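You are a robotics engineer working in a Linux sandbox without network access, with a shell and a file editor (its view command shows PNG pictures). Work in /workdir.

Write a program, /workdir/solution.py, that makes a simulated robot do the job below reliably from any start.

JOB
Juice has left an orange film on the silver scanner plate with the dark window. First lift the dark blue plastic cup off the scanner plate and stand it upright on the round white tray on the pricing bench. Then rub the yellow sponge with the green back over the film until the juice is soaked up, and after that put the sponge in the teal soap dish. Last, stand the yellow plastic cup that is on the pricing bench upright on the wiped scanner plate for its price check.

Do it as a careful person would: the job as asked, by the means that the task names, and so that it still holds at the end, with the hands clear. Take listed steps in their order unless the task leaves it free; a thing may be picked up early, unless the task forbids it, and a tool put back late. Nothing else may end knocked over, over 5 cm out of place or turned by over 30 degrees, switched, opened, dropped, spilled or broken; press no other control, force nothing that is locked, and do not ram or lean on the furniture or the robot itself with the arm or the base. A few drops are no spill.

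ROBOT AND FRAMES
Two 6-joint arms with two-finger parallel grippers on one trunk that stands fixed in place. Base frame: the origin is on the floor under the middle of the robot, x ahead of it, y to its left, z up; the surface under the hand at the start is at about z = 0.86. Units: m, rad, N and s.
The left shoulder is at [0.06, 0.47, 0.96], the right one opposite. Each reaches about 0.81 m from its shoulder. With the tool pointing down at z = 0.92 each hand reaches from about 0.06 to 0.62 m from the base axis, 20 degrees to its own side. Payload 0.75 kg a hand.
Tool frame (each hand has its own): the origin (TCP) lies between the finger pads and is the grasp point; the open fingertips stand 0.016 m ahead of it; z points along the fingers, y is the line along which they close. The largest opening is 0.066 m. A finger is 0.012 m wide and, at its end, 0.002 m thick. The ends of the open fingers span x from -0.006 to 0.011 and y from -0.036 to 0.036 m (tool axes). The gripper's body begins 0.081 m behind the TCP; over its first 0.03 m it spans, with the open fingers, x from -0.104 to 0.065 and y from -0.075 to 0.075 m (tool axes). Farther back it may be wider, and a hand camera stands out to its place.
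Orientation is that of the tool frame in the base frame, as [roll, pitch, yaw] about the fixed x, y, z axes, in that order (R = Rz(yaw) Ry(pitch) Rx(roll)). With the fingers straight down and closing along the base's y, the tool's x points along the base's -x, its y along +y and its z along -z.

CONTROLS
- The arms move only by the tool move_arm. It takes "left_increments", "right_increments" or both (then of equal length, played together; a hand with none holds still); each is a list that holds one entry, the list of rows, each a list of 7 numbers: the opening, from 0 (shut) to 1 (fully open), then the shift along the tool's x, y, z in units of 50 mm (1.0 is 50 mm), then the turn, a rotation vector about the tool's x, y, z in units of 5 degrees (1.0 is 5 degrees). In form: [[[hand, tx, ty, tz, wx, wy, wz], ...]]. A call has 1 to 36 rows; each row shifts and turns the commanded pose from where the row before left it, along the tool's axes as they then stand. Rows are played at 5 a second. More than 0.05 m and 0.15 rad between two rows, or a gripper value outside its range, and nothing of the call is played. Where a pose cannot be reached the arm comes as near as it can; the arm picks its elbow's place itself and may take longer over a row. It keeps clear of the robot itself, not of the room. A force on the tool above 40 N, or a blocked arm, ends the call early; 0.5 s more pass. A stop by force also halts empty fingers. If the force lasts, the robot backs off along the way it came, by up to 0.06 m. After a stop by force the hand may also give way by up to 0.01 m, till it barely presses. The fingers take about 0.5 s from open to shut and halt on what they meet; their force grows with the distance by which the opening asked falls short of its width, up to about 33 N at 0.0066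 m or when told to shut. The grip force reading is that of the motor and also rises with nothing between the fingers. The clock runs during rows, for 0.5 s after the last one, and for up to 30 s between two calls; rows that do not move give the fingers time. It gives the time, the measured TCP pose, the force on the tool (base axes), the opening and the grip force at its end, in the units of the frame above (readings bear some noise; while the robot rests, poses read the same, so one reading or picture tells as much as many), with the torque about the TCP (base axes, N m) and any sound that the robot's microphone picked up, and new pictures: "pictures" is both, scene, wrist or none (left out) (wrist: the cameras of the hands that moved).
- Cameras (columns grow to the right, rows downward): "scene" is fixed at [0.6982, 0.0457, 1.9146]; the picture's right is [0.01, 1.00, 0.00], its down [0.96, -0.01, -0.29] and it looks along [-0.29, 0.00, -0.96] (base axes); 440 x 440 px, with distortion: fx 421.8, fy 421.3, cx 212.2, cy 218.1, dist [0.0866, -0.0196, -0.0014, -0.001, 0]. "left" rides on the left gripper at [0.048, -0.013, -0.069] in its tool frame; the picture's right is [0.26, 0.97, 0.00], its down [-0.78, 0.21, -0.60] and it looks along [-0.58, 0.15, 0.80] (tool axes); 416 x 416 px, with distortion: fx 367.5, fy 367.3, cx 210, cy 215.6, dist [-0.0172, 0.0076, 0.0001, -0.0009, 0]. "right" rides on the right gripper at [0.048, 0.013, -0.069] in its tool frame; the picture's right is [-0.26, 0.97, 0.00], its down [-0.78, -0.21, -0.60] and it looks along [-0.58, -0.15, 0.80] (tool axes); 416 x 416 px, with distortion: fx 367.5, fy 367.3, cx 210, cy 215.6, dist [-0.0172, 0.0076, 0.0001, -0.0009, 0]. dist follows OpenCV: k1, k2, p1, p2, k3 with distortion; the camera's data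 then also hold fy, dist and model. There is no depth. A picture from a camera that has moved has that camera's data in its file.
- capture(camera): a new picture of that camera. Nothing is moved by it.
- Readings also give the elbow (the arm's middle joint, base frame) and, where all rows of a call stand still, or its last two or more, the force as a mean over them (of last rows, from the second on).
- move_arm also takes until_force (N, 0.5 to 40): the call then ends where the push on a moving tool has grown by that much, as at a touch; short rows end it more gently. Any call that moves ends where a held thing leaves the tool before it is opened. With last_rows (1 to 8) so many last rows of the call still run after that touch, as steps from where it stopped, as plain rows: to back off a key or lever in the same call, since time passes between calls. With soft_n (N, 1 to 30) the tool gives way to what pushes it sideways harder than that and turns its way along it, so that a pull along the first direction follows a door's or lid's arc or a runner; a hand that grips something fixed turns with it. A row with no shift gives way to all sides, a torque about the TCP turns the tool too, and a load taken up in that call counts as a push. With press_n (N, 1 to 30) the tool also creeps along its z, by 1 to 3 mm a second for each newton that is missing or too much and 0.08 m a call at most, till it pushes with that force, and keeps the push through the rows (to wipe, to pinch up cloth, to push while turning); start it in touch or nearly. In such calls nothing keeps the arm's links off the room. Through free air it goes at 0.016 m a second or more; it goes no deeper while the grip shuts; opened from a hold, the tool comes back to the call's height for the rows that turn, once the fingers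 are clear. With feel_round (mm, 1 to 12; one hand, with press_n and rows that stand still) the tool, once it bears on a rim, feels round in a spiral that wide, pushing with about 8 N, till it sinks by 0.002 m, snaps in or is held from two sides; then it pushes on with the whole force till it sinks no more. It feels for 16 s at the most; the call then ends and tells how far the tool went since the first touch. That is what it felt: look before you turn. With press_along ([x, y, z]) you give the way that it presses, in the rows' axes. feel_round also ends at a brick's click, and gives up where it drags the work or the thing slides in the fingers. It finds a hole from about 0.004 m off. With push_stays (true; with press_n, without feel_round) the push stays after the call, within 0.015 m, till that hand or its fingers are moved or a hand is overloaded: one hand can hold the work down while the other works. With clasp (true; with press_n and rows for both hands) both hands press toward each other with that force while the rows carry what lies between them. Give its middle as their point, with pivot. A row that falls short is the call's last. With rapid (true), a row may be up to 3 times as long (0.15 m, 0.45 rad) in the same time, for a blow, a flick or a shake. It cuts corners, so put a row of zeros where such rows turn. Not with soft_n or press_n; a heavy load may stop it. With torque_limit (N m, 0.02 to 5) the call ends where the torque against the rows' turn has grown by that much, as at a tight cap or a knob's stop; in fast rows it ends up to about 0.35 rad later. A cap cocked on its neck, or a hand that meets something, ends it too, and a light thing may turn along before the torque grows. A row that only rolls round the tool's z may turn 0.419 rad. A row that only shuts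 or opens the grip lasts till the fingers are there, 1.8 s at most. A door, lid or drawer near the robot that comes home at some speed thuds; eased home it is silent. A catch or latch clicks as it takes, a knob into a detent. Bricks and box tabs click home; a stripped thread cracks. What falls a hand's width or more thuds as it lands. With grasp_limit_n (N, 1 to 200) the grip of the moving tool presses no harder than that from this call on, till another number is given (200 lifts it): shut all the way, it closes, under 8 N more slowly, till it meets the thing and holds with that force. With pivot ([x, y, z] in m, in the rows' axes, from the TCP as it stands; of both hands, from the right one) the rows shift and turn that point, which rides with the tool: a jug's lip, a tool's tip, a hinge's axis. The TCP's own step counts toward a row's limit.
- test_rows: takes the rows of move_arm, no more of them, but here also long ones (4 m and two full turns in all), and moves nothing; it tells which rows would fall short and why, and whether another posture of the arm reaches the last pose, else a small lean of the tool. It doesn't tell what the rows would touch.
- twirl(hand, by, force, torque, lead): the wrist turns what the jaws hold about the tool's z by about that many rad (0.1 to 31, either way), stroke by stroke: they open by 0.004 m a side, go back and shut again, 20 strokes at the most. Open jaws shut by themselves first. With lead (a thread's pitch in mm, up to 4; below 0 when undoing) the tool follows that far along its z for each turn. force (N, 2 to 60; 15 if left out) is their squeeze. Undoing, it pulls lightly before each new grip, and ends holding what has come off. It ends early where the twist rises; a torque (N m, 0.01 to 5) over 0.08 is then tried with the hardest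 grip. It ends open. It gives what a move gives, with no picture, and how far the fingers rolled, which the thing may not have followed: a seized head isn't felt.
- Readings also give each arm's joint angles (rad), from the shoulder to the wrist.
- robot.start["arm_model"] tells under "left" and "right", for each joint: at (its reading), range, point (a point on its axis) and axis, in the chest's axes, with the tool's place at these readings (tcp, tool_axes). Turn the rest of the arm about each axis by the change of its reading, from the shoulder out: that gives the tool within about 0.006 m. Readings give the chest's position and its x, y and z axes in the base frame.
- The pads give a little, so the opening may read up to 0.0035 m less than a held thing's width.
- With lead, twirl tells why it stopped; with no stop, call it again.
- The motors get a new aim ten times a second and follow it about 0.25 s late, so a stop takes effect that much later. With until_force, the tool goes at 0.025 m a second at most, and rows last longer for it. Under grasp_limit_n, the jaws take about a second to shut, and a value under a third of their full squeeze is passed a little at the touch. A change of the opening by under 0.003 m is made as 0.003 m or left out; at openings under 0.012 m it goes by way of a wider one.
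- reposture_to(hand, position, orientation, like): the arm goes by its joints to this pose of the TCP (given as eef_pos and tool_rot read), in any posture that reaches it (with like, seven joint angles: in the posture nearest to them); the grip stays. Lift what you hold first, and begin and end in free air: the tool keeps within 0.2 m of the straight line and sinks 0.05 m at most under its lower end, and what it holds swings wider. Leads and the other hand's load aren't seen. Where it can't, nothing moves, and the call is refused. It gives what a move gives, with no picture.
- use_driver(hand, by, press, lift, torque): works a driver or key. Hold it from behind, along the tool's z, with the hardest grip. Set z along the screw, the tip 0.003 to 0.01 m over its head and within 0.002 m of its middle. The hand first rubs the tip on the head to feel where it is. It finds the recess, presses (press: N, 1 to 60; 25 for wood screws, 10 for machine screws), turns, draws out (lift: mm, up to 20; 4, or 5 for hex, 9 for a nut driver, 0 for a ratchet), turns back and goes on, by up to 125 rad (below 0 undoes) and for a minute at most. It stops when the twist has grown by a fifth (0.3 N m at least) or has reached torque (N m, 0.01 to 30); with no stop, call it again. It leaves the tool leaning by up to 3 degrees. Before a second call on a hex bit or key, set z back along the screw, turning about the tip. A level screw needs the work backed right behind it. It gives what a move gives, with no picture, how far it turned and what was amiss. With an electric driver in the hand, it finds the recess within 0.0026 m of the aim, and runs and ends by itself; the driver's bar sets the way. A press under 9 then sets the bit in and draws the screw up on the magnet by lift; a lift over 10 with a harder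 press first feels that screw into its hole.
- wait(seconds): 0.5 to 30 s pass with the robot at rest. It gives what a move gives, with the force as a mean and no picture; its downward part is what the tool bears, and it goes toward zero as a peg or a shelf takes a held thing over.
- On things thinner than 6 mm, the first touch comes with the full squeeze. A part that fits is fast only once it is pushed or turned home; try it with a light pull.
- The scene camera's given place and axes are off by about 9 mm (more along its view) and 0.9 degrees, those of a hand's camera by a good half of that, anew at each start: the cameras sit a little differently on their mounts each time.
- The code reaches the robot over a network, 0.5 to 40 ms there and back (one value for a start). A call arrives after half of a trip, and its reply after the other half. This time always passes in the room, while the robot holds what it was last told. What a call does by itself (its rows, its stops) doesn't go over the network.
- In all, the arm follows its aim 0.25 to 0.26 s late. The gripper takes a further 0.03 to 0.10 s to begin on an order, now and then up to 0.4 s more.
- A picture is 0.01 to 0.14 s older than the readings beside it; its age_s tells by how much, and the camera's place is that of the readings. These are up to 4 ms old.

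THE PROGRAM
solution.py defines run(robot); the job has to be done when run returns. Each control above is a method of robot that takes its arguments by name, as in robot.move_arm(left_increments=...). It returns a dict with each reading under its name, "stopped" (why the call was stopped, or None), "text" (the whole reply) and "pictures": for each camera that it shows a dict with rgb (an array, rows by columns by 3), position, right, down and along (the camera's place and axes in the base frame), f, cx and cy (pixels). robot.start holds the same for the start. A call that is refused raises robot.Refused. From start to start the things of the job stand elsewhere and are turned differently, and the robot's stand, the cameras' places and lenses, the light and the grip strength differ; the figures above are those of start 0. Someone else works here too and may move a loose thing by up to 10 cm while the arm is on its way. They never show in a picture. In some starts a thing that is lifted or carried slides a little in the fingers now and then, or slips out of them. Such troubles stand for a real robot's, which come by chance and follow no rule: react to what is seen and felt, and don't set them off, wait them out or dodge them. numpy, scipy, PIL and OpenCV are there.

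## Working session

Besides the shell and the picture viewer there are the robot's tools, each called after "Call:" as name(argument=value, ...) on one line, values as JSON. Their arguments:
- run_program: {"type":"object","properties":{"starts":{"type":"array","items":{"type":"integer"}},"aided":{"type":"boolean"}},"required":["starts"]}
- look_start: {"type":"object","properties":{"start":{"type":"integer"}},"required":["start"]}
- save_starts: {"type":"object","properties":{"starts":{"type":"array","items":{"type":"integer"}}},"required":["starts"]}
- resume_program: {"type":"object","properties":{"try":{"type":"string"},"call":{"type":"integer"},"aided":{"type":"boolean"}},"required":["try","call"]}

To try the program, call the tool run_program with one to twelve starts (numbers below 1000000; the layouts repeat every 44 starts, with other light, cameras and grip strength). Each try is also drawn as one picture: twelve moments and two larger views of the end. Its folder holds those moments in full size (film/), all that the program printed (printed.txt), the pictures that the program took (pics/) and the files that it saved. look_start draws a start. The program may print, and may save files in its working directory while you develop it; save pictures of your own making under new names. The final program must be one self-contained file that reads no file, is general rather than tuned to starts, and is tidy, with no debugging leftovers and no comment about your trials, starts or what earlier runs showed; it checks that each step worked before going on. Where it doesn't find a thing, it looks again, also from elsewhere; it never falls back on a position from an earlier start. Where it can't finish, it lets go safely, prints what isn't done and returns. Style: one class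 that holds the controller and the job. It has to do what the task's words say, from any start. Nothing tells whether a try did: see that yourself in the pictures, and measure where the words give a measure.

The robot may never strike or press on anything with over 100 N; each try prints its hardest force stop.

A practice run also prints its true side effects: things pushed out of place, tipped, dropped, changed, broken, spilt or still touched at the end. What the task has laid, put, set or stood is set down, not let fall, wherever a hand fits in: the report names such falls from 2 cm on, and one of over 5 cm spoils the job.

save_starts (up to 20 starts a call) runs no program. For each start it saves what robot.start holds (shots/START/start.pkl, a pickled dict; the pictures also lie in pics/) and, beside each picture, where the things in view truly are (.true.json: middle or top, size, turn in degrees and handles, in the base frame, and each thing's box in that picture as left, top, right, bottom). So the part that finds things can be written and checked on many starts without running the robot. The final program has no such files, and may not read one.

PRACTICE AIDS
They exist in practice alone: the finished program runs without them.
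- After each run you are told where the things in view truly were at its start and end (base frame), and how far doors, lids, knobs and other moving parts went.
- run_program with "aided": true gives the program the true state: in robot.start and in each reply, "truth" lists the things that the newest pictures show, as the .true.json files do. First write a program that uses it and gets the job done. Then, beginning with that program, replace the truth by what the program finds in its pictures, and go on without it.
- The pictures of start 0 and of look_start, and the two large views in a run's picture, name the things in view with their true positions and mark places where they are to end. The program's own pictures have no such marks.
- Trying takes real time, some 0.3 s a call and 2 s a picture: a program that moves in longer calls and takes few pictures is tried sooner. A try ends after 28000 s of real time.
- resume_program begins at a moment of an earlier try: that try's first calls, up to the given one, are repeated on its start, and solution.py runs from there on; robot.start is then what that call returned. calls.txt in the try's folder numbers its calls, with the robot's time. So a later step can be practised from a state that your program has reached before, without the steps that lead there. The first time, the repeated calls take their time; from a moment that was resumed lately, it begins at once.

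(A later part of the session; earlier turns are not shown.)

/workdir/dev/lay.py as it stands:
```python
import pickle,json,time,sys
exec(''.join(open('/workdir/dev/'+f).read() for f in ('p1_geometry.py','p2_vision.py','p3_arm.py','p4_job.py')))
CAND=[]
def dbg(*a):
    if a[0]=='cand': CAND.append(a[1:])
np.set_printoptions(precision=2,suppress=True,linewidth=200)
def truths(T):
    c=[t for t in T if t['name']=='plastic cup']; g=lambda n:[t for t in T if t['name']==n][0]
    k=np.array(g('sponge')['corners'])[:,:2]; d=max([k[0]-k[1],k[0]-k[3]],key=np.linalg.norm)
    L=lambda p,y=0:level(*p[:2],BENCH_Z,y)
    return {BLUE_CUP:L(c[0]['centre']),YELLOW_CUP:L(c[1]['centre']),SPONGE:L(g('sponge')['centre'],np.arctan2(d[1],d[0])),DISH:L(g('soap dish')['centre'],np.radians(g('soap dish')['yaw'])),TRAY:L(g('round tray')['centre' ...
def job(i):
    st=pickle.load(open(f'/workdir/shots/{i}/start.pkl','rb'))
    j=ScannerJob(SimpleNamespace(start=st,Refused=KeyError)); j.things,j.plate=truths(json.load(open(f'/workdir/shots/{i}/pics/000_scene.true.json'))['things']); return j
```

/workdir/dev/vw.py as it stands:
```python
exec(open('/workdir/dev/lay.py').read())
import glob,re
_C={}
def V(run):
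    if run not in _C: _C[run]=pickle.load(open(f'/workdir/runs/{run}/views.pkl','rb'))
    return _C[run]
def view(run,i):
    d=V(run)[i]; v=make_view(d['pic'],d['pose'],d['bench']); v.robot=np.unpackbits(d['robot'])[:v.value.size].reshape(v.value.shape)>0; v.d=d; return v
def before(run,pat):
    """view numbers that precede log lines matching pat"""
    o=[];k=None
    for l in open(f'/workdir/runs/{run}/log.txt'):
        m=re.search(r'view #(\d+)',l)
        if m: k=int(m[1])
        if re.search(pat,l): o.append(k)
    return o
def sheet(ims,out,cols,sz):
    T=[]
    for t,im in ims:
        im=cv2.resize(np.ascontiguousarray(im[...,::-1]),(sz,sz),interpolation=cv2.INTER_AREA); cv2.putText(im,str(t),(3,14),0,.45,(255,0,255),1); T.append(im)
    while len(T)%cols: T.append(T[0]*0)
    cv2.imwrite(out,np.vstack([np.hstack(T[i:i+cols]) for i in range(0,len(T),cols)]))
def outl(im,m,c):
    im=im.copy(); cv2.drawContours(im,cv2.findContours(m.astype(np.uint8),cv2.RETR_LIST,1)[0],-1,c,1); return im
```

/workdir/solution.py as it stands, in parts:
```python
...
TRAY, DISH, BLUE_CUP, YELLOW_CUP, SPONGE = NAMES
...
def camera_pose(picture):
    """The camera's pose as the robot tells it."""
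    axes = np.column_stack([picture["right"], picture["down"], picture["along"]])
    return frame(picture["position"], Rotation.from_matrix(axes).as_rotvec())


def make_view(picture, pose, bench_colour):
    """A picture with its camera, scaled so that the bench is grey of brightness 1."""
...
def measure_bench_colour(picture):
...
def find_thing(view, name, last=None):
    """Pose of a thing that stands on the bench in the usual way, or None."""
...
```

Call:
run_program(starts=[40,41,42,43,1018,2031,3043,4071])

```text
start 40: the program ran to its end; ended at 354 s after 140 calls; force stops 0; side effects: none; picture: runs/029_start40/film.png
truly, at the start (base frame, m): plastic cup middle [0.622, 0.093, 0.912], turned 119.0 degrees; round tray middle [0.43, -0.124, 0.876], turned 96.0 degrees; sponge middle [0.386, 0.141, 0.876]; soap dish middle [0.478, 0.403, 0.872], turned -144.0 degrees; plastic cup middle [0.616, 0.286, 0.91], turned 81.0 degrees; scanner plate top [0.71, 0.15, 0.862], turned -90.0 degrees
truly, at the end (base frame, m): plastic cup middle [0.422, -0.12, 0.913], turned 53.0 degrees; round tray middle [0.43, -0.124, 0.876], turned 96.0 degrees; sponge middle [0.48, 0.407, 0.891]; soap dish middle [0.478, 0.403, 0.872], turned -144.0 degrees; plastic cup middle [0.702, 0.151, 0.912], turned 89.0 degrees; scanner plate top [0.71, 0.15, 0.862], turned -90.0 degrees
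truly, parts that move: print key slides from 0 (shut) to 3 (open) mm: -0 at the start, -0 to -0 on the way, -0 at the end; printer lid turns from 0 (shut) to 95 (open) degrees: -0 at the start, -0 to -0 on the way, -0 at the end; barcode scanner trigger turns from 0 (shut) to 12 (open) degrees: -0 at the start, -0 to -0 on the way, -0 at the end; price checker switch turns from -12 (shut) to 12 (open) degrees: 12 at the start, 12 to 12 on the way, 12 at the end; clear key slides from 0 (shut) to 3 (open) mm: -0 at the start, -0 to -0 on the way, -0 at the end

start 41: the program ran to its end; ended at 350 s after 135 calls; force stops 0; side effects: none; picture: runs/029_start41/film.png
truly, at the start (base frame, m): plastic cup middle [0.56, 0.01, 0.912], turned 27.0 degrees; round tray middle [0.327, -0.267, 0.876], turned 5.0 degrees; sponge middle [0.266, 0.007, 0.876]; soap dish middle [0.337, 0.164, 0.872], turned -55.0 degrees; plastic cup middle [0.665, 0.222, 0.91], turned 10.0 degrees; scanner plate top [0.66, 0.05, 0.862], turned -90.0 degrees
truly, at the end (base frame, m): plastic cup middle [0.341, -0.253, 0.913], turned 13.0 degrees; round tray middle [0.327, -0.267, 0.876], turned 5.0 degrees; sponge middle [0.341, 0.163, 0.891]; soap dish middle [0.337, 0.164, 0.872], turned -55.0 degrees; plastic cup middle [0.644, 0.055, 0.912], turned 23.0 degrees; scanner plate top [0.66, 0.05, 0.862], turned -90.0 degrees; promotion sticker middle [0.537, -0.515, 0.861], turned -94.0 degrees; backing card middle [0.54, -0.48, 0.86], turned -94.0 degrees; tea towel middle [0.593, -0.8, 0.863], its own corners [[0.473, -0.963, 0.861], [0.478, -0.961, 0.863], [0.477, -0.955, 0.864], [0.477, -0.95, 0.866]], 27% lying open; promotion sticker middle [0.542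, -0.445, 0.861], turned -94.0 degrees
truly, parts that move: price checker switch turns from -12 (shut) to 12 (open) degrees: 12 at the start, 12 to 12 on the way, 12 at the end; print key slides from 0 (shut) to 3 (open) mm: -0 at the start, -0 to -0 on the way, -0 at the end; printer lid turns from 0 (shut) to 95 (open) degrees: -0 at the start, -0 to -0 on the way, -0 at the end; clear key slides from 0 (shut) to 3 (open) mm: -0 at the start, -0 to -0 on the way, -0 at the end; barcode scanner trigger turns from 0 (shut) to 12 (open) degrees: -0 at the start, -0 to -0 on the way, -0 at the end; left stock cupboard door turns from 0 (shut) to 108 (open) degrees: 0 at the start, 0 to 0 on the way, 0 at the end

start 42: the program ran to its end; ended at 349 s after 133 calls; force stops 0; side effects: none; picture: runs/029_start42/film.png
truly, at the start (base frame, m): plastic cup middle [0.565, -0.01, 0.912], turned 102.0 degrees; round tray middle [0.473, -0.255, 0.876], turned 82.0 degrees; sponge middle [0.318, 0.078, 0.876]; soap dish middle [0.39, 0.231, 0.872], turned 113.0 degrees; plastic cup middle [0.671, 0.248, 0.91], turned -136.0 degrees; scanner plate top [0.66, 0.05, 0.862], turned -90.0 degrees
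truly, at the end (base frame, m): plastic cup middle [0.507, -0.259, 0.913], turned 57.0 degrees; round tray middle [0.473, -0.255, 0.876], turned 82.0 degrees; sponge middle [0.39, 0.229, 0.891]; soap dish middle [0.39, 0.231, 0.872], turned 113.0 degrees; plastic cup middle [0.652, 0.059, 0.912], turned -118.0 degrees; scanner plate top [0.66, 0.05, 0.862], turned -90.0 degrees; promotion sticker middle [0.537, -0.515, 0.861], turned -94.0 degrees; backing card middle [0.54, -0.48, 0.86], turned -94.0 degrees; promotion sticker middle [0.542, -0.445, 0.861], turned -94.0 degrees; tea towel middle [0.593, -0.8, 0.863], its own corners [[0.473, -0.963, 0.861], [0.478, -0.961, 0.863], [0.477, -0.955, 0.864], [0.477, -0.95, 0.866]], 27% lying open
truly, parts that move: price checker switch turns from -12 (shut) to 12 (open) degrees: 12 at the start, 12 to 12 on the way, 12 at the end; print key slides from 0 (shut) to 3 (open) mm: -0 at the start, -0 to -0 on the way, -0 at the end; printer lid turns from 0 (shut) to 95 (open) degrees: -0 at the start, -0 to -0 on the way, -0 at the end; clear key slides from 0 (shut) to 3 (open) mm: -0 at the start, -0 to -0 on the way, -0 at the end; barcode scanner trigger turns from 0 (shut) to 12 (open) degrees: -0 at the start, -0 to -0 on the way, -0 at the end

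start 43: the program ran to its end; ended at 326 s after 133 calls; force stops 0; side effects: none; picture: runs/029_start43/film.png
truly, at the start (base frame, m): plastic cup middle [0.572, 0.087, 0.912], turned 158.0 degrees; round tray middle [0.326, -0.163, 0.876], turned 78.0 degrees; sponge middle [0.434, 0.077, 0.876]; soap dish middle [0.451, 0.43, 0.872], turned 118.0 degrees; plastic cup middle [0.664, 0.319, 0.91], turned 6.0 degrees; scanner plate top [0.66, 0.15, 0.862], turned -90.0 degrees; tea towel middle [0.593, -0.7, 0.863], its own corners [[0.473, -0.863, 0.861], [0.478, -0.861, 0.863], [0.477, -0.855, 0.864], [0.477, -0.85, 0.866]], 27% lying open; promotion sticker middle [0.537, -0.415, 0.861], turned -94.0 degrees; backing card middle [0.54, -0.38, 0.86], turned -94.0 degrees; promotion sticker middle [0.542, -0.345, 0.861], turned -94.0 degrees
truly, at the end (base frame, m): plastic cup middle [0.325, -0.156, 0.913], turned 166.0 degrees; round tray middle [0.326, -0.163, 0.876], turned 78.0 degrees; sponge middle [0.45, 0.431, 0.891]; soap dish middle [0.451, 0.43, 0.872], turned 118.0 degrees; plastic cup middle [0.664, 0.147, 0.912], turned 12.0 degrees; scanner plate top [0.66, 0.15, 0.862], turned -90.0 degrees; tea towel middle [0.593, -0.7, 0.863], its own corners [[0.473, -0.863, 0.861], [0.478, -0.861, 0.863], [0.477, -0.855, 0.864], [0.477, -0.85, 0.866]], 27% lying open
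truly, parts that move: barcode scanner trigger turns from 0 (shut) to 12 (open) degrees: -0 at the start, -0 to -0 on the way, -0 at the end; price checker switch turns from -12 (shut) to 12 (open) degrees: 12 at the start, 12 to 12 on the way, 12 at the end; clear key slides from 0 (shut) to 3 (open) mm: -0 at the start, -0 to -0 on the way, -0 at the end; print key slides from 0 (shut) to 3 (open) mm: -0 at the start, -0 to -0 on the way, -0 at the end; printer lid turns from 0 (shut) to 95 (open) degrees: -0 at the start, -0 to -0 on the way, -0 at the end

start 1018: the program ran to its end; ended at 389 s after 141 calls; force stops 0; side effects: none; picture: runs/029_start1018/film.png
truly, at the start (base frame, m): plastic cup middle [0.577, -0.113, 0.912], turned 67.0 degrees; round tray middle [0.393, -0.357, 0.876], turned 91.0 degrees; sponge middle [0.366, -0.021, 0.876]; soap dish middle [0.484, 0.028, 0.873], turned -89.0 degrees; plastic cup middle [0.532, 0.213, 0.91], turned 99.0 degrees; scanner plate top [0.66, -0.05, 0.862], turned -90.0 degrees; promotion sticker middle [0.538, -0.615, 0.861], turned -94.0 degrees; backing card middle [0.54, -0.58, 0.86], turned -94.0 degrees; promotion sticker middle [0.542, -0.545, 0.861], turned -94.0 degrees; tea towel middle [0.593, -0.9, 0.863], its own corners [[0.473, -1.063, 0.861], [0.478, -1.061, 0.863], [0.477, -1.054, 0.864], [0.478, -1.05, 0.866]], 27% lying open
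truly, at the end (base frame, m): plastic cup middle [0.414, -0.357, 0.913], turned 24.0 degrees; round tray middle [0.393, -0.357, 0.876], turned 91.0 degrees; sponge middle [0.483, 0.024, 0.891]; soap dish middle [0.484, 0.023, 0.873], turned -93.0 degrees; plastic cup middle [0.648, -0.027, 0.912], turned -173.0 degrees; scanner plate top [0.66, -0.05, 0.862], turned -90.0 degrees; promotion sticker middle [0.538, -0.615, 0.861], turned -94.0 degrees; backing card middle [0.54, -0.58, 0.86], turned -94.0 degrees; promotion sticker middle [0.542, -0.545, 0.861], turned -94.0 degrees
truly, parts that move: print key slides from 0 (shut) to 3 (open) mm: -0 at the start, -0 to -0 on the way, -0 at the end; printer lid turns from 0 (shut) to 95 (open) degrees: -0 at the start, -0 to -0 on the way, -0 at the end; clear key slides from 0 (shut) to 3 (open) mm: -0 at the start, -0 to -0 on the way, -0 at the end; price checker switch turns from -12 (shut) to 12 (open) degrees: 12 at the start, 12 to 12 on the way, 12 at the end; barcode scanner trigger turns from 0 (shut) to 12 (open) degrees: -0 at the start, -0 to -0 on the way, -0 at the end

start 2031: the program ran to its end; ended at 375 s after 147 calls; force stops 0; side effects: none; picture: runs/029_start2031/film.png
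truly, at the start (base frame, m): plastic cup middle [0.56, 0.004, 0.912], turned 169.0 degrees; round tray middle [0.506, -0.232, 0.876], turned 160.0 degrees; sponge middle [0.355, 0.098, 0.876]; soap dish middle [0.353, 0.318, 0.872], turned 113.0 degrees; plastic cup middle [0.534, 0.311, 0.91], turned -51.0 degrees; scanner plate top [0.66, 0.05, 0.862], turned -90.0 degrees; promotion sticker middle [0.537, -0.515, 0.861], turned -94.0 degrees; tea towel middle [0.593, -0.8, 0.863], its own corners [[0.473, -0.963, 0.861], [0.478, -0.961, 0.863], [0.477, -0.955, 0.864], [0.477, -0.95, 0.866]], 27% lying open; backing card middle [0.54, -0.48, 0.86], turned -94.0 degrees; promotion sticker middle [0.542, -0.445, 0.861], turned -94.0 degrees; delivery docket middle [0.7, -0.48, 0.86], turned -86.0 degrees
truly, at the end (base frame, m): plastic cup middle [0.518, -0.226, 0.913], turned 150.0 degrees; round tray middle [0.506, -0.232, 0.876], turned 160.0 degrees; sponge middle [0.354, 0.319, 0.89]; soap dish middle [0.353, 0.318, 0.872], turned 113.0 degrees; plastic cup middle [0.646, 0.055, 0.912], turned -29.0 degrees; scanner plate top [0.66, 0.05, 0.862], turned -90.0 degrees; promotion sticker middle [0.537, -0.515, 0.861], turned -94.0 degrees; backing card middle [0.54, -0.48, 0.86], turned -94.0 degrees; tea towel middle [0.593, -0.8, 0.863], its own corners [[0.473, -0.963, 0.861], [0.478, -0.961, 0.863], [0.477, -0.955, 0.864], [0.477, -0.95, 0.866]], 27% lying open; promotion sticker middle [0.542, -0.445, 0.861], turned -94.0 degrees
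truly, parts that move: price checker switch turns from -12 (shut) to 12 (open) degrees: 12 at the start, 12 to 12 on the way, 12 at the end; print key slides from 0 (shut) to 3 (open) mm: -0 at the start, -0 to -0 on the way, -0 at the end; printer lid turns from 0 (shut) to 95 (open) degrees: -0 at the start, -0 to -0 on the way, -0 at the end; clear key slides from 0 (shut) to 3 (open) mm: -0 at the start, -0 to -0 on the way, -0 at the end; barcode scanner trigger turns from 0 (shut) to 12 (open) degrees: -0 at the start, -0 to -0 on the way, -0 at the end

start 3043: the program ran to its end; ended at 327 s after 130 calls; force stops 0; side effects: none; picture: runs/029_start3043/film.png
truly, at the start (base frame, m): plastic cup middle [0.56, 0.004, 0.912], turned 169.0 degrees; round tray middle [0.506, -0.232, 0.876], turned 160.0 degrees; sponge middle [0.355, 0.098, 0.876]; soap dish middle [0.353, 0.318, 0.872], turned 113.0 degrees; plastic cup middle [0.534, 0.311, 0.91], turned -51.0 degrees; scanner plate top [0.66, 0.05, 0.862], turned -90.0 degrees; promotion sticker middle [0.537, -0.515, 0.861], turned -94.0 degrees; tea towel middle [0.593, -0.8, 0.863], its own corners [[0.473, -0.963, 0.861], [0.478, -0.961, 0.863], [0.477, -0.955, 0.864], [0.477, -0.95, 0.866]], 27% lying open; backing card middle [0.54, -0.48, 0.86], turned -94.0 degrees; promotion sticker middle [0.542, -0.445, 0.861], turned -94.0 degrees; delivery docket middle [0.7, -0.48, 0.86], turned -86.0 degrees
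truly, at the end (base frame, m): plastic cup middle [0.515, -0.232, 0.913], turned 115.0 degrees; round tray middle [0.506, -0.232, 0.876], turned 160.0 degrees; sponge middle [0.354, 0.318, 0.89]; soap dish middle [0.353, 0.318, 0.872], turned 113.0 degrees; plastic cup middle [0.647, 0.058, 0.912], turned -111.0 degrees; scanner plate top [0.66, 0.05, 0.862], turned -90.0 degrees; promotion sticker middle [0.537, -0.515, 0.861], turned -94.0 degrees; backing card middle [0.54, -0.48, 0.86], turned -94.0 degrees; tea towel middle [0.593, -0.8, 0.863], its own corners [[0.473, -0.963, 0.861], [0.478, -0.961, 0.863], [0.477, -0.955, 0.864], [0.477, -0.95, 0.866]], 27% lying open; promotion sticker middle [0.542, -0.445, 0.861], turned -94.0 degrees
truly, parts that move: price checker switch turns from -12 (shut) to 12 (open) degrees: 12 at the start, 12 to 12 on the way, 12 at the end; print key slides from 0 (shut) to 3 (open) mm: -0 at the start, -0 to -0 on the way, -0 at the end; printer lid turns from 0 (shut) to 95 (open) degrees: -0 at the start, -0 to -0 on the way, -0 at the end; clear key slides from 0 (shut) to 3 (open) mm: -0 at the start, -0 to -0 on the way, -0 at the end; barcode scanner trigger turns from 0 (shut) to 12 (open) degrees: -0 at the start, -0 to -0 on the way, -0 at the end

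start 4071: the program ran to its end; ended at 398 s after 143 calls; force stops 0; side effects: none; picture: runs/029_start4071/film.png
truly, at the start (base frame, m): plastic cup middle [0.56, -0.11, 0.912], turned -90.0 degrees; round tray middle [0.344, -0.429, 0.876], turned -97.0 degrees; sponge middle [0.402, -0.047, 0.876]; soap dish middle [0.324, 0.112, 0.872], turned -172.0 degrees; plastic cup middle [0.549, 0.236, 0.91], turned -59.0 degrees; scanner plate top [0.66, -0.05, 0.862], turned -90.0 degrees
truly, at the end (base frame, m): plastic cup middle [0.35, -0.424, 0.913], turned -118.0 degrees; round tray middle [0.344, -0.429, 0.876], turned -97.0 degrees; sponge middle [0.316, 0.105, 0.891]; soap dish middle [0.315, 0.105, 0.872], turned -173.0 degrees; plastic cup middle [0.627, -0.026, 0.912], turned -172.0 degrees; scanner plate top [0.66, -0.05, 0.862], turned -90.0 degrees; promotion sticker middle [0.538, -0.615, 0.861], turned -94.0 degrees; backing card middle [0.54, -0.58, 0.86], turned -94.0 degrees; promotion sticker middle [0.542, -0.545, 0.861], turned -94.0 degrees
truly, parts that move: print key slides from 0 (shut) to 3 (open) mm: -0 at the start, -0 to -0 on the way, -0 at the end; printer lid turns from 0 (shut) to 95 (open) degrees: -0 at the start, -0 to -0 on the way, -0 at the end; clear key slides from 0 (shut) to 3 (open) mm: -0 at the start, -0 to -0 on the way, -0 at the end; price checker switch turns from -12 (shut) to 12 (open) degrees: 12 at the start, 12 to 12 on the way, 12 at the end; barcode scanner trigger turns from 0 (shut) to 12 (open) degrees: -0 at the start, -0 to -0 on the way, -0 at the end
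```

```bash
cd /workdir; cp solution.py dev/v4/solution_final.py; wc -c runs/029_start*/printed.txt; ls runs/029_start40/pics | grep png | tr '\n' ' '; echo; sed -n 70,104p runs/029_start40/calls.txt | cut -c1-110; cat runs/029_start40/pics/$(ls runs/029_start40/pics | grep json | tail -3 | head -1) | head -c 700
```

```text
0 runs/029_start1018/printed.txt
0 runs/029_start2031/printed.txt
0 runs/029_start3043/printed.txt
0 runs/029_start40/printed.txt
0 runs/029_start4071/printed.txt
0 runs/029_start41/printed.txt
0 runs/029_start42/printed.txt
0 runs/029_start43/printed.txt
0 total
000_left.png 000_right.png 000_scene.png 008_scene.png 009_scene.png 015_left.png 016_left.png 019_left.png 023_left.png 027_left.png 035_right.png 036_right.png 040_right.png 044_right.png 048_right.png 054_scene.png 058_left.png 060_left.png 070_scene.png 086_scene.png 087_scene.png 092_left.png 095_left.png 099_left.png 101_left.png 103_left.png 117_scene.png 121_right.png 125_right.png 130_scene.png 138_scene.png 140_left.png 142_left.png 146_scene.png 148_left.png 150_left.png 170_scene.png 
70 179.7 s move_arm
71 180.7 s wait
72 180.7 s capture
73 184.6 s move_arm
74 185.6 s wait
75 185.6 s capture
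76 189.9 s move_arm
77 190.9 s wait
78 190.9 s capture
79 197.2 s move_arm
80 197.2 s capture
81 198.7 s move_arm
82 198.7 s capture
83 200.7 s move_arm
84 204.4 s move_arm
85 205.9 s move_arm
86 213.7 s move_arm
87 214.4 s move_arm
88 222.2 s move_arm
89 226.5 s move_arm
90 228.2 s move_arm
91 236.1 s move_arm
92 237.4 s move_arm
93 237.4 s capture
94 245.2 s move_arm
95 246.7 s move_arm
96 247.7 s wait
97 247.8 s capture
98 252.9 s move_arm
99 253.9 s wait
100 253.9 s capture
101 261.7 s move_arm
102 265.2 s move_arm
103 270.4 s move_arm
104 270.4 s capture
{"position": [0.5463, 0.3702, 1.0157], "right": [0.0298, 0.9512, -0.307], "down": [0.1072, 0.3023, 0.9472], "along": [0.9938, -0.0612, -0.0929], "f": 367.5, "cx": 210.0, "cy": 215.6, "fy": 367.3, "dist": [-0.0172, 0.0076, 0.0001, -0.0009, 0], "model": "radial", "age_s": 0.032}
```

View /workdir/runs/029_start40/film.png

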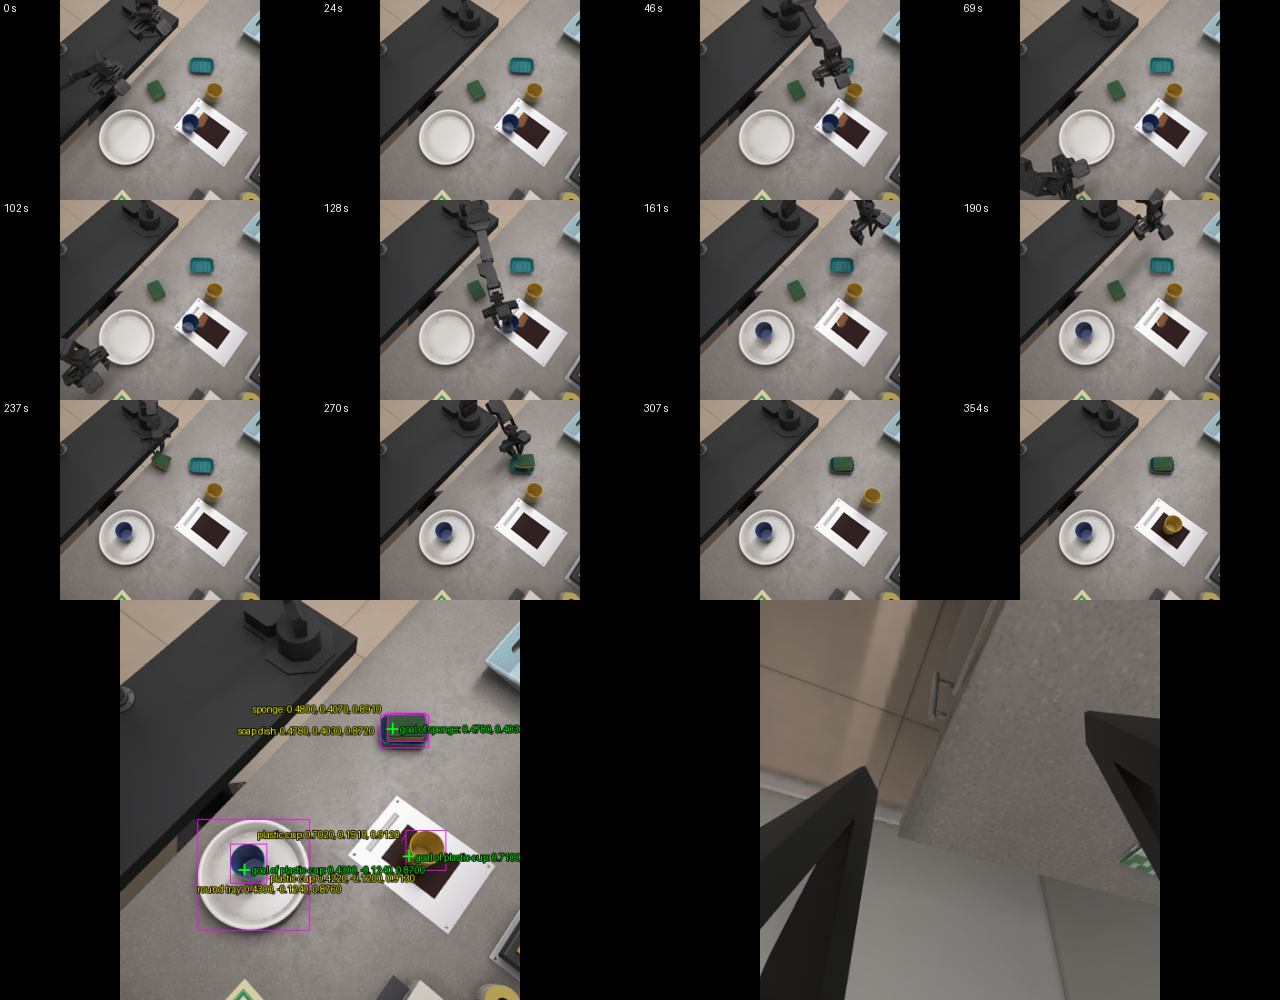

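Call:
run_program(starts=[5209,6347,7781,9102])

```text
start 5209: the program ran to its end; ended at 345 s after 132 calls; force stops 0; side effects: none; picture: runs/030_start5209/film.png
truly, at the start (base frame, m): plastic cup middle [0.56, 0.09, 0.912], turned -90.0 degrees; round tray middle [0.344, -0.157, 0.876], turned 92.0 degrees; sponge middle [0.32, 0.029, 0.876]; soap dish middle [0.354, 0.277, 0.872], turned 12.0 degrees; plastic cup middle [0.568, 0.44, 0.91], turned -109.0 degrees; scanner plate top [0.66, 0.15, 0.862], turned -90.0 degrees; promotion sticker middle [0.542, -0.345, 0.861], turned -94.0 degrees
truly, at the end (base frame, m): plastic cup middle [0.346, -0.173, 0.913], turned -154.0 degrees; round tray middle [0.344, -0.157, 0.876], turned 92.0 degrees; sponge middle [0.354, 0.277, 0.891]; soap dish middle [0.354, 0.277, 0.872], turned 12.0 degrees; plastic cup middle [0.665, 0.149, 0.912], turned -162.0 degrees; scanner plate top [0.66, 0.15, 0.862], turned -90.0 degrees; tea towel middle [0.593, -0.7, 0.863], its own corners [[0.473, -0.863, 0.861], [0.478, -0.861, 0.863], [0.477, -0.855, 0.864], [0.477, -0.85, 0.866]], 27% lying open
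truly, parts that move: barcode scanner trigger turns from 0 (shut) to 12 (open) degrees: -0 at the start, -0 to -0 on the way, -0 at the end; price checker switch turns from -12 (shut) to 12 (open) degrees: 12 at the start, 12 to 12 on the way, 12 at the end; print key slides from 0 (shut) to 3 (open) mm: -0 at the start, -0 to -0 on the way, -0 at the end; printer lid turns from 0 (shut) to 95 (open) degrees: -0 at the start, -0 to -0 on the way, -0 at the end; clear key slides from 0 (shut) to 3 (open) mm: -0 at the start, -0 to -0 on the way, -0 at the end

start 6347: the program ran to its end; ended at 349 s after 134 calls; force stops 0; side effects: none; picture: runs/030_start6347/film.png
truly, at the start (base frame, m): plastic cup middle [0.566, 0.094, 0.912], turned -149.0 degrees; round tray middle [0.335, -0.173, 0.876], turned -75.0 degrees; sponge middle [0.275, 0.092, 0.876]; soap dish middle [0.402, 0.419, 0.872], turned -78.0 degrees; plastic cup middle [0.602, 0.294, 0.91], turned -6.0 degrees; scanner plate top [0.66, 0.15, 0.862], turned -90.0 degrees; promotion sticker middle [0.542, -0.345, 0.861], turned -94.0 degrees
truly, at the end (base frame, m): plastic cup middle [0.333, -0.172, 0.913], turned -147.0 degrees; round tray middle [0.335, -0.173, 0.876], turned -76.0 degrees; sponge middle [0.401, 0.42, 0.891]; soap dish middle [0.402, 0.419, 0.872], turned -78.0 degrees; plastic cup middle [0.667, 0.147, 0.912], turned -44.0 degrees; scanner plate top [0.66, 0.15, 0.862], turned -90.0 degrees; tea towel middle [0.593, -0.7, 0.863], its own corners [[0.473, -0.863, 0.861], [0.478, -0.861, 0.863], [0.477, -0.854, 0.864], [0.478, -0.85, 0.866]], 27% lying open
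truly, parts that move: barcode scanner trigger turns from 0 (shut) to 12 (open) degrees: -0 at the start, -0 to -0 on the way, -0 at the end; price checker switch turns from -12 (shut) to 12 (open) degrees: 12 at the start, 12 to 12 on the way, 12 at the end; clear key slides from 0 (shut) to 3 (open) mm: -0 at the start, -0 to -0 on the way, -0 at the end; print key slides from 0 (shut) to 3 (open) mm: -0 at the start, -0 to -0 on the way, -0 at the end; printer lid turns from 0 (shut) to 95 (open) degrees: -0 at the start, -0 to -0 on the way, -0 at the end

start 7781: the program ran to its end; ended at 338 s after 131 calls; force stops 0; side effects: none; picture: runs/030_start7781/film.png
truly, at the start (base frame, m): plastic cup middle [0.563, 0.004, 0.912], turned -159.0 degrees; round tray middle [0.325, -0.28, 0.876], turned -6.0 degrees; sponge middle [0.286, 0.123, 0.876]; soap dish middle [0.429, 0.176, 0.872], turned -171.0 degrees; plastic cup middle [0.61, 0.246, 0.91], turned -119.0 degrees; scanner plate top [0.66, 0.05, 0.862], turned -90.0 degrees
truly, at the end (base frame, m): plastic cup middle [0.329, -0.275, 0.913], turned -138.0 degrees; round tray middle [0.325, -0.28, 0.876], turned -6.0 degrees; sponge middle [0.428, 0.177, 0.891]; soap dish middle [0.429, 0.176, 0.872], turned -171.0 degrees; plastic cup middle [0.649, 0.059, 0.912], turned -85.0 degrees; backing card middle [0.54, -0.48, 0.86], turned -94.0 degrees; tea towel middle [0.593, -0.8, 0.863], its own corners [[0.473, -0.963, 0.861], [0.478, -0.961, 0.863], [0.477, -0.955, 0.864], [0.477, -0.95, 0.866]], 27% lying open; promotion sticker middle [0.542, -0.445, 0.861], turned -94.0 degrees
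truly, parts that move: price checker switch turns from -12 (shut) to 12 (open) degrees: 12 at the start, 12 to 12 on the way, 12 at the end; print key slides from 0 (shut) to 3 (open) mm: -0 at the start, -0 to -0 on the way, -0 at the end; printer lid turns from 0 (shut) to 95 (open) degrees: -0 at the start, -0 to -0 on the way, -0 at the end; clear key slides from 0 (shut) to 3 (open) mm: -0 at the start, -0 to -0 on the way, -0 at the end; barcode scanner trigger turns from 0 (shut) to 12 (open) degrees: -0 at the start, -0 to -0 on the way, -0 at the end

start 9102: the program ran to its end; ended at 346 s after 133 calls; force stops 0; side effects: none; picture: runs/030_start9102/film.png
truly, at the start (base frame, m): plastic cup middle [0.56, 0.09, 0.912], turned -90.0 degrees; round tray middle [0.416, -0.147, 0.876], turned 80.0 degrees; sponge middle [0.317, 0.082, 0.876]; soap dish middle [0.434, 0.185, 0.872], turned -179.0 degrees; plastic cup middle [0.593, 0.342, 0.91], turned -91.0 degrees; scanner plate top [0.66, 0.15, 0.862], turned -90.0 degrees; promotion sticker middle [0.542, -0.345, 0.861], turned -94.0 degrees
truly, at the end (base frame, m): plastic cup middle [0.41, -0.139, 0.913], turned -86.0 degrees; round tray middle [0.416, -0.147, 0.876], turned 80.0 degrees; sponge middle [0.433, 0.186, 0.89]; soap dish middle [0.433, 0.185, 0.872], turned 180.0 degrees; plastic cup middle [0.664, 0.149, 0.912], turned -78.0 degrees; scanner plate top [0.66, 0.15, 0.862], turned -90.0 degrees; tea towel middle [0.593, -0.7, 0.863], its own corners [[0.473, -0.863, 0.861], [0.478, -0.861, 0.863], [0.477, -0.854, 0.864], [0.478, -0.85, 0.866]], 27% lying open
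truly, parts that move: barcode scanner trigger turns from 0 (shut) to 12 (open) degrees: -0 at the start, -0 to -0 on the way, -0 at the end; price checker switch turns from -12 (shut) to 12 (open) degrees: 12 at the start, 12 to 12 on the way, 12 at the end; clear key slides from 0 (shut) to 3 (open) mm: -0 at the start, -0 to -0 on the way, -0 at the end; print key slides from 0 (shut) to 3 (open) mm: -0 at the start, -0 to -0 on the way, -0 at the end; printer lid turns from 0 (shut) to 95 (open) degrees: -0 at the start, -0 to -0 on the way, -0 at the end
```

```bash
cd /workdir; md5sum solution.py; wc -c runs/030_start*/printed.txt; cat > /tmp/f7.py <<'EOF'
exec(open('/workdir/dev/vw.py').read())
import os
ims=[]
for d in sorted(glob.glob('/workdir/runs/029_start*')+glob.glob('/workdir/runs/030_start*'),key=lambda p:int(p.split('start')[1])):
    P=sorted(glob.glob(d+'/pics/*.png'))[3:]; s=''.join(os.path.basename(p)[4] for p in P); n=d.split('start')[1]
    m=re.search(r'(?:l{5}|r{5}|rrlrr|llrll|rrlll|llrrr|lllrr|rrrll)',s[13:]); e=13+m.end()
    k=e+re.search(r's(ll|rr)ss',s[e:]).start()
    print(n,s[:12],s[12:e],s[e:k],s[k:])
    for i in (k+1,k+2): ims.append((n+':'+os.path.basename(P[i])[:5],cv2.imread(P[i])[60:370,55:365,::-1]))
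sheet(ims,'/tmp/a23.png',6,250)
d='/workdir/runs/029_start40/pics/'
sheet([(f,cv2.imread(d+f+'.png')[...,::-1]) for f in('138_scene','140_left','142_left','146_scene')],'/tmp/a24.png',4,330)
EOF
python3 /tmp/f7.py
```

```text
703379392d88032c7ef1a368bf9c70e0  solution.py
0 runs/030_start5209/printed.txt
0 runs/030_start6347/printed.txt
0 runs/030_start7781/printed.txt
0 runs/030_start9102/printed.txt
0 total
40 sslllllrrrrr sllssslllll  srrssllslls
41 sslllllrrrrr srrssslllll  srrsslls
42 slslllllrrrr rsrrssslllll  srrsslls
43 sslllllrrrrr sllssslllll  srrsslls
1018 sslllllrrrrr srrsssrrlrr  sllsslls
2031 sslllllrrrrr srrsrrssslllll  srrsslls
3043 sslllllrrrrr srrssslllll  srrsslls
4071 sslllllrrrrr srrsssrrlrr  sllsslls
5209 sslllllrrrrr sllssslllll  srrsslls
6347 sslllllrrrrr sllssslllll  srrsslls
7781 sslllllrrrrr srrssslllll  srrsslls
9102 sslllllrrrrr sllssslllll  srrsslls
```

View /tmp/a23.png

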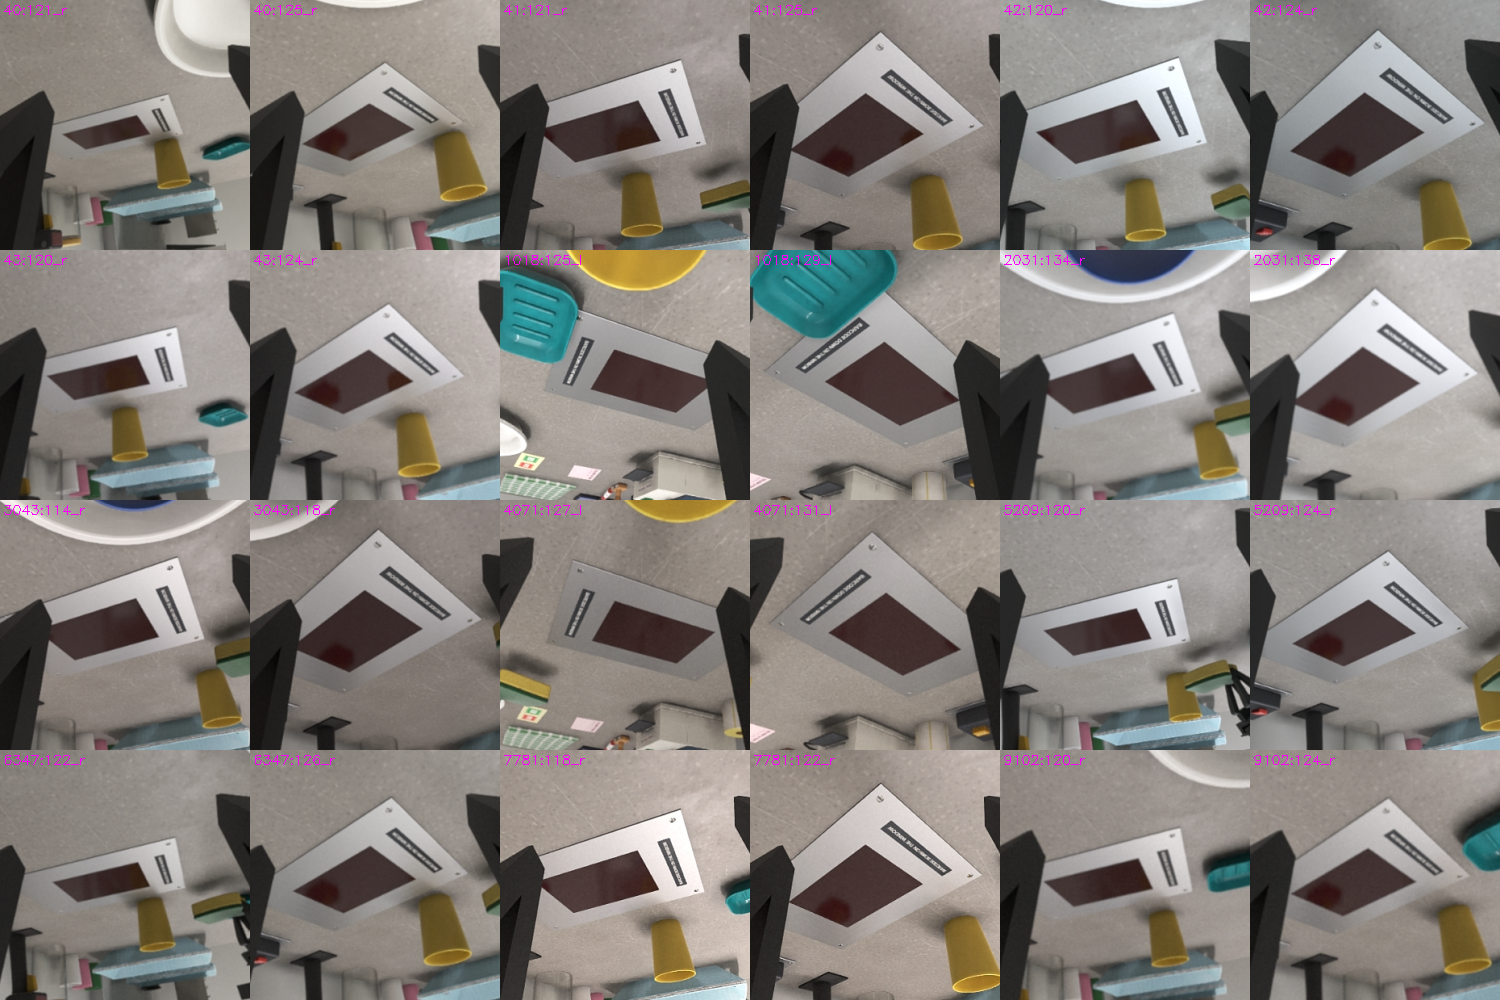

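View /tmp/a24.png

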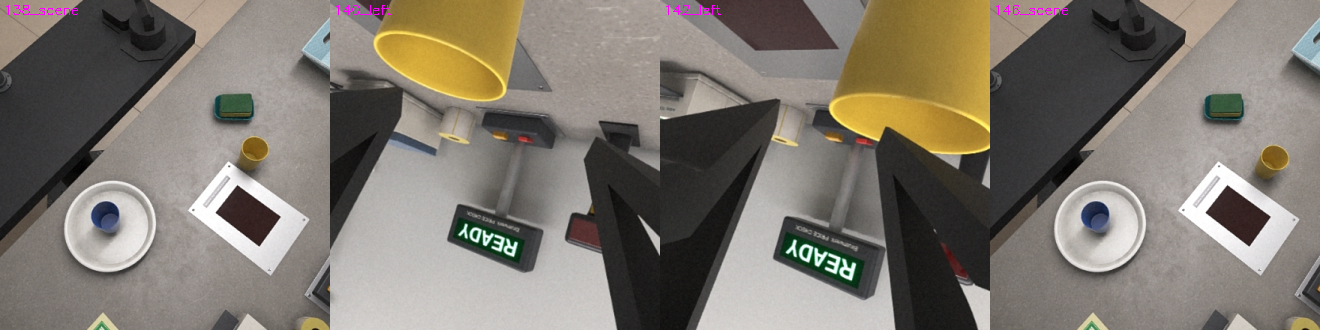

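```bash
cd /workdir; md5sum solution.py dev/v4/solution_final.py; sed -n 38,62p runs/029_start2031/calls.txt | tr '\n' ';'; cat > /tmp/f8.py <<'EOF'
exec(open('/workdir/dev/vw.py').read())
import os
P=sorted(glob.glob('/workdir/runs/029_start2031/pics/*.png'))[3:][12:18]
sheet([(os.path.basename(p),cv2.imread(p)[...,::-1]) for p in P],'/tmp/a25.png',3,380)
def where(p,name):
    pic=json.load(open(p[:-4]+'.json')); pic['rgb']=cv2.imread(p)[...,::-1].copy()
    return find_thing(make_view(pic,camera_pose(pic),measure_bench_colour(pic)),name)[:2,3]*1e3
print('\n2031',where(P[0],BLUE_CUP),where(P[3],BLUE_CUP))
d='/workdir/runs/029_start40/pics/'; print('40',where(d+'138_scene.png',YELLOW_CUP),where(d+'146_scene.png',YELLOW_CUP))
EOF
python3 /tmp/f8.py
```

```text
703379392d88032c7ef1a368bf9c70e0  solution.py
703379392d88032c7ef1a368bf9c70e0  dev/v4/solution_final.py
38 103.6 s capture;39 112.5 s move_arm;40 116.9 s move_arm;41 116.9 s capture;42 119.1 s move_arm;43 119.1 s capture;44 121.3 s move_arm;45 123.3 s move_arm;46 125.5 s move_arm;47 132.1 s move_arm;48 132.8 s move_arm;49 134.0 s move_arm;50 136.5 s move_arm;51 138.5 s move_arm;52 146.2 s move_arm;53 148.8 s move_arm;54 148.8 s capture;55 157.5 s move_arm;56 160.5 s move_arm;57 160.5 s capture;58 162.1 s move_arm;59 163.0 s move_arm;60 163.1 s capture;61 165.3 s move_arm;62 167.7 s move_arm;
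2031 [577.9    7.75] [ 539.55 -217.51]
40 [640.5  297.55] [718.47 326.62]
```

View /tmp/a25.png

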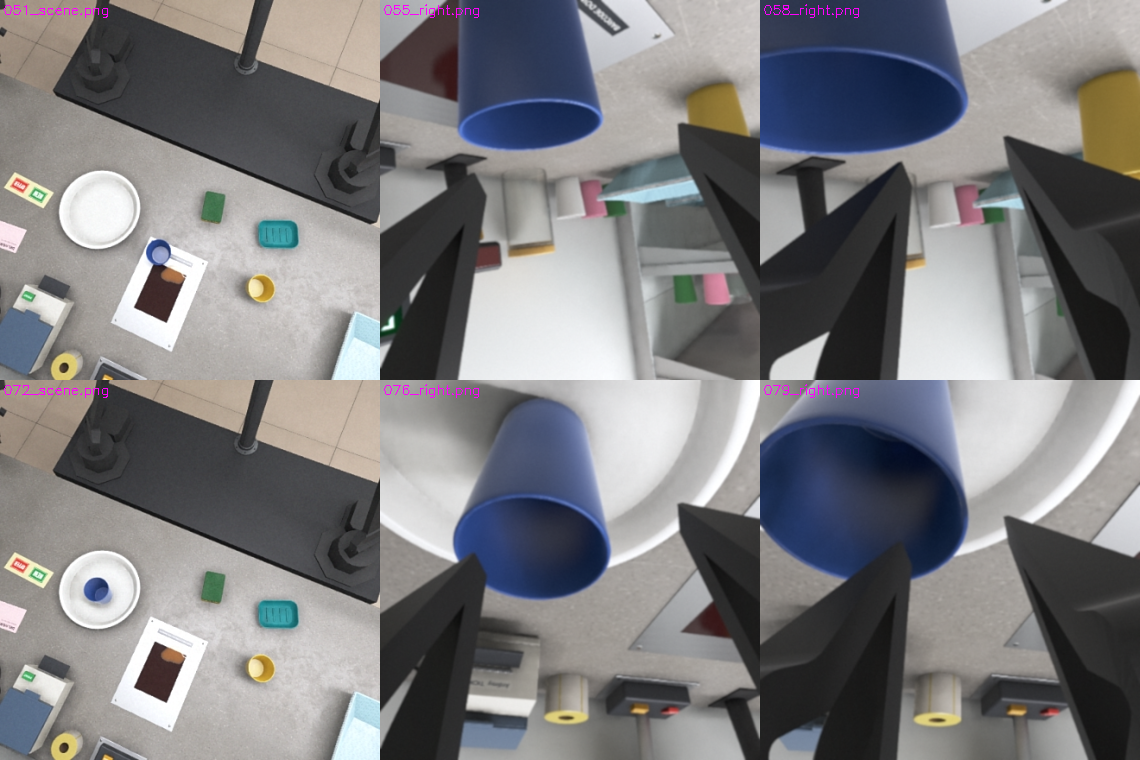

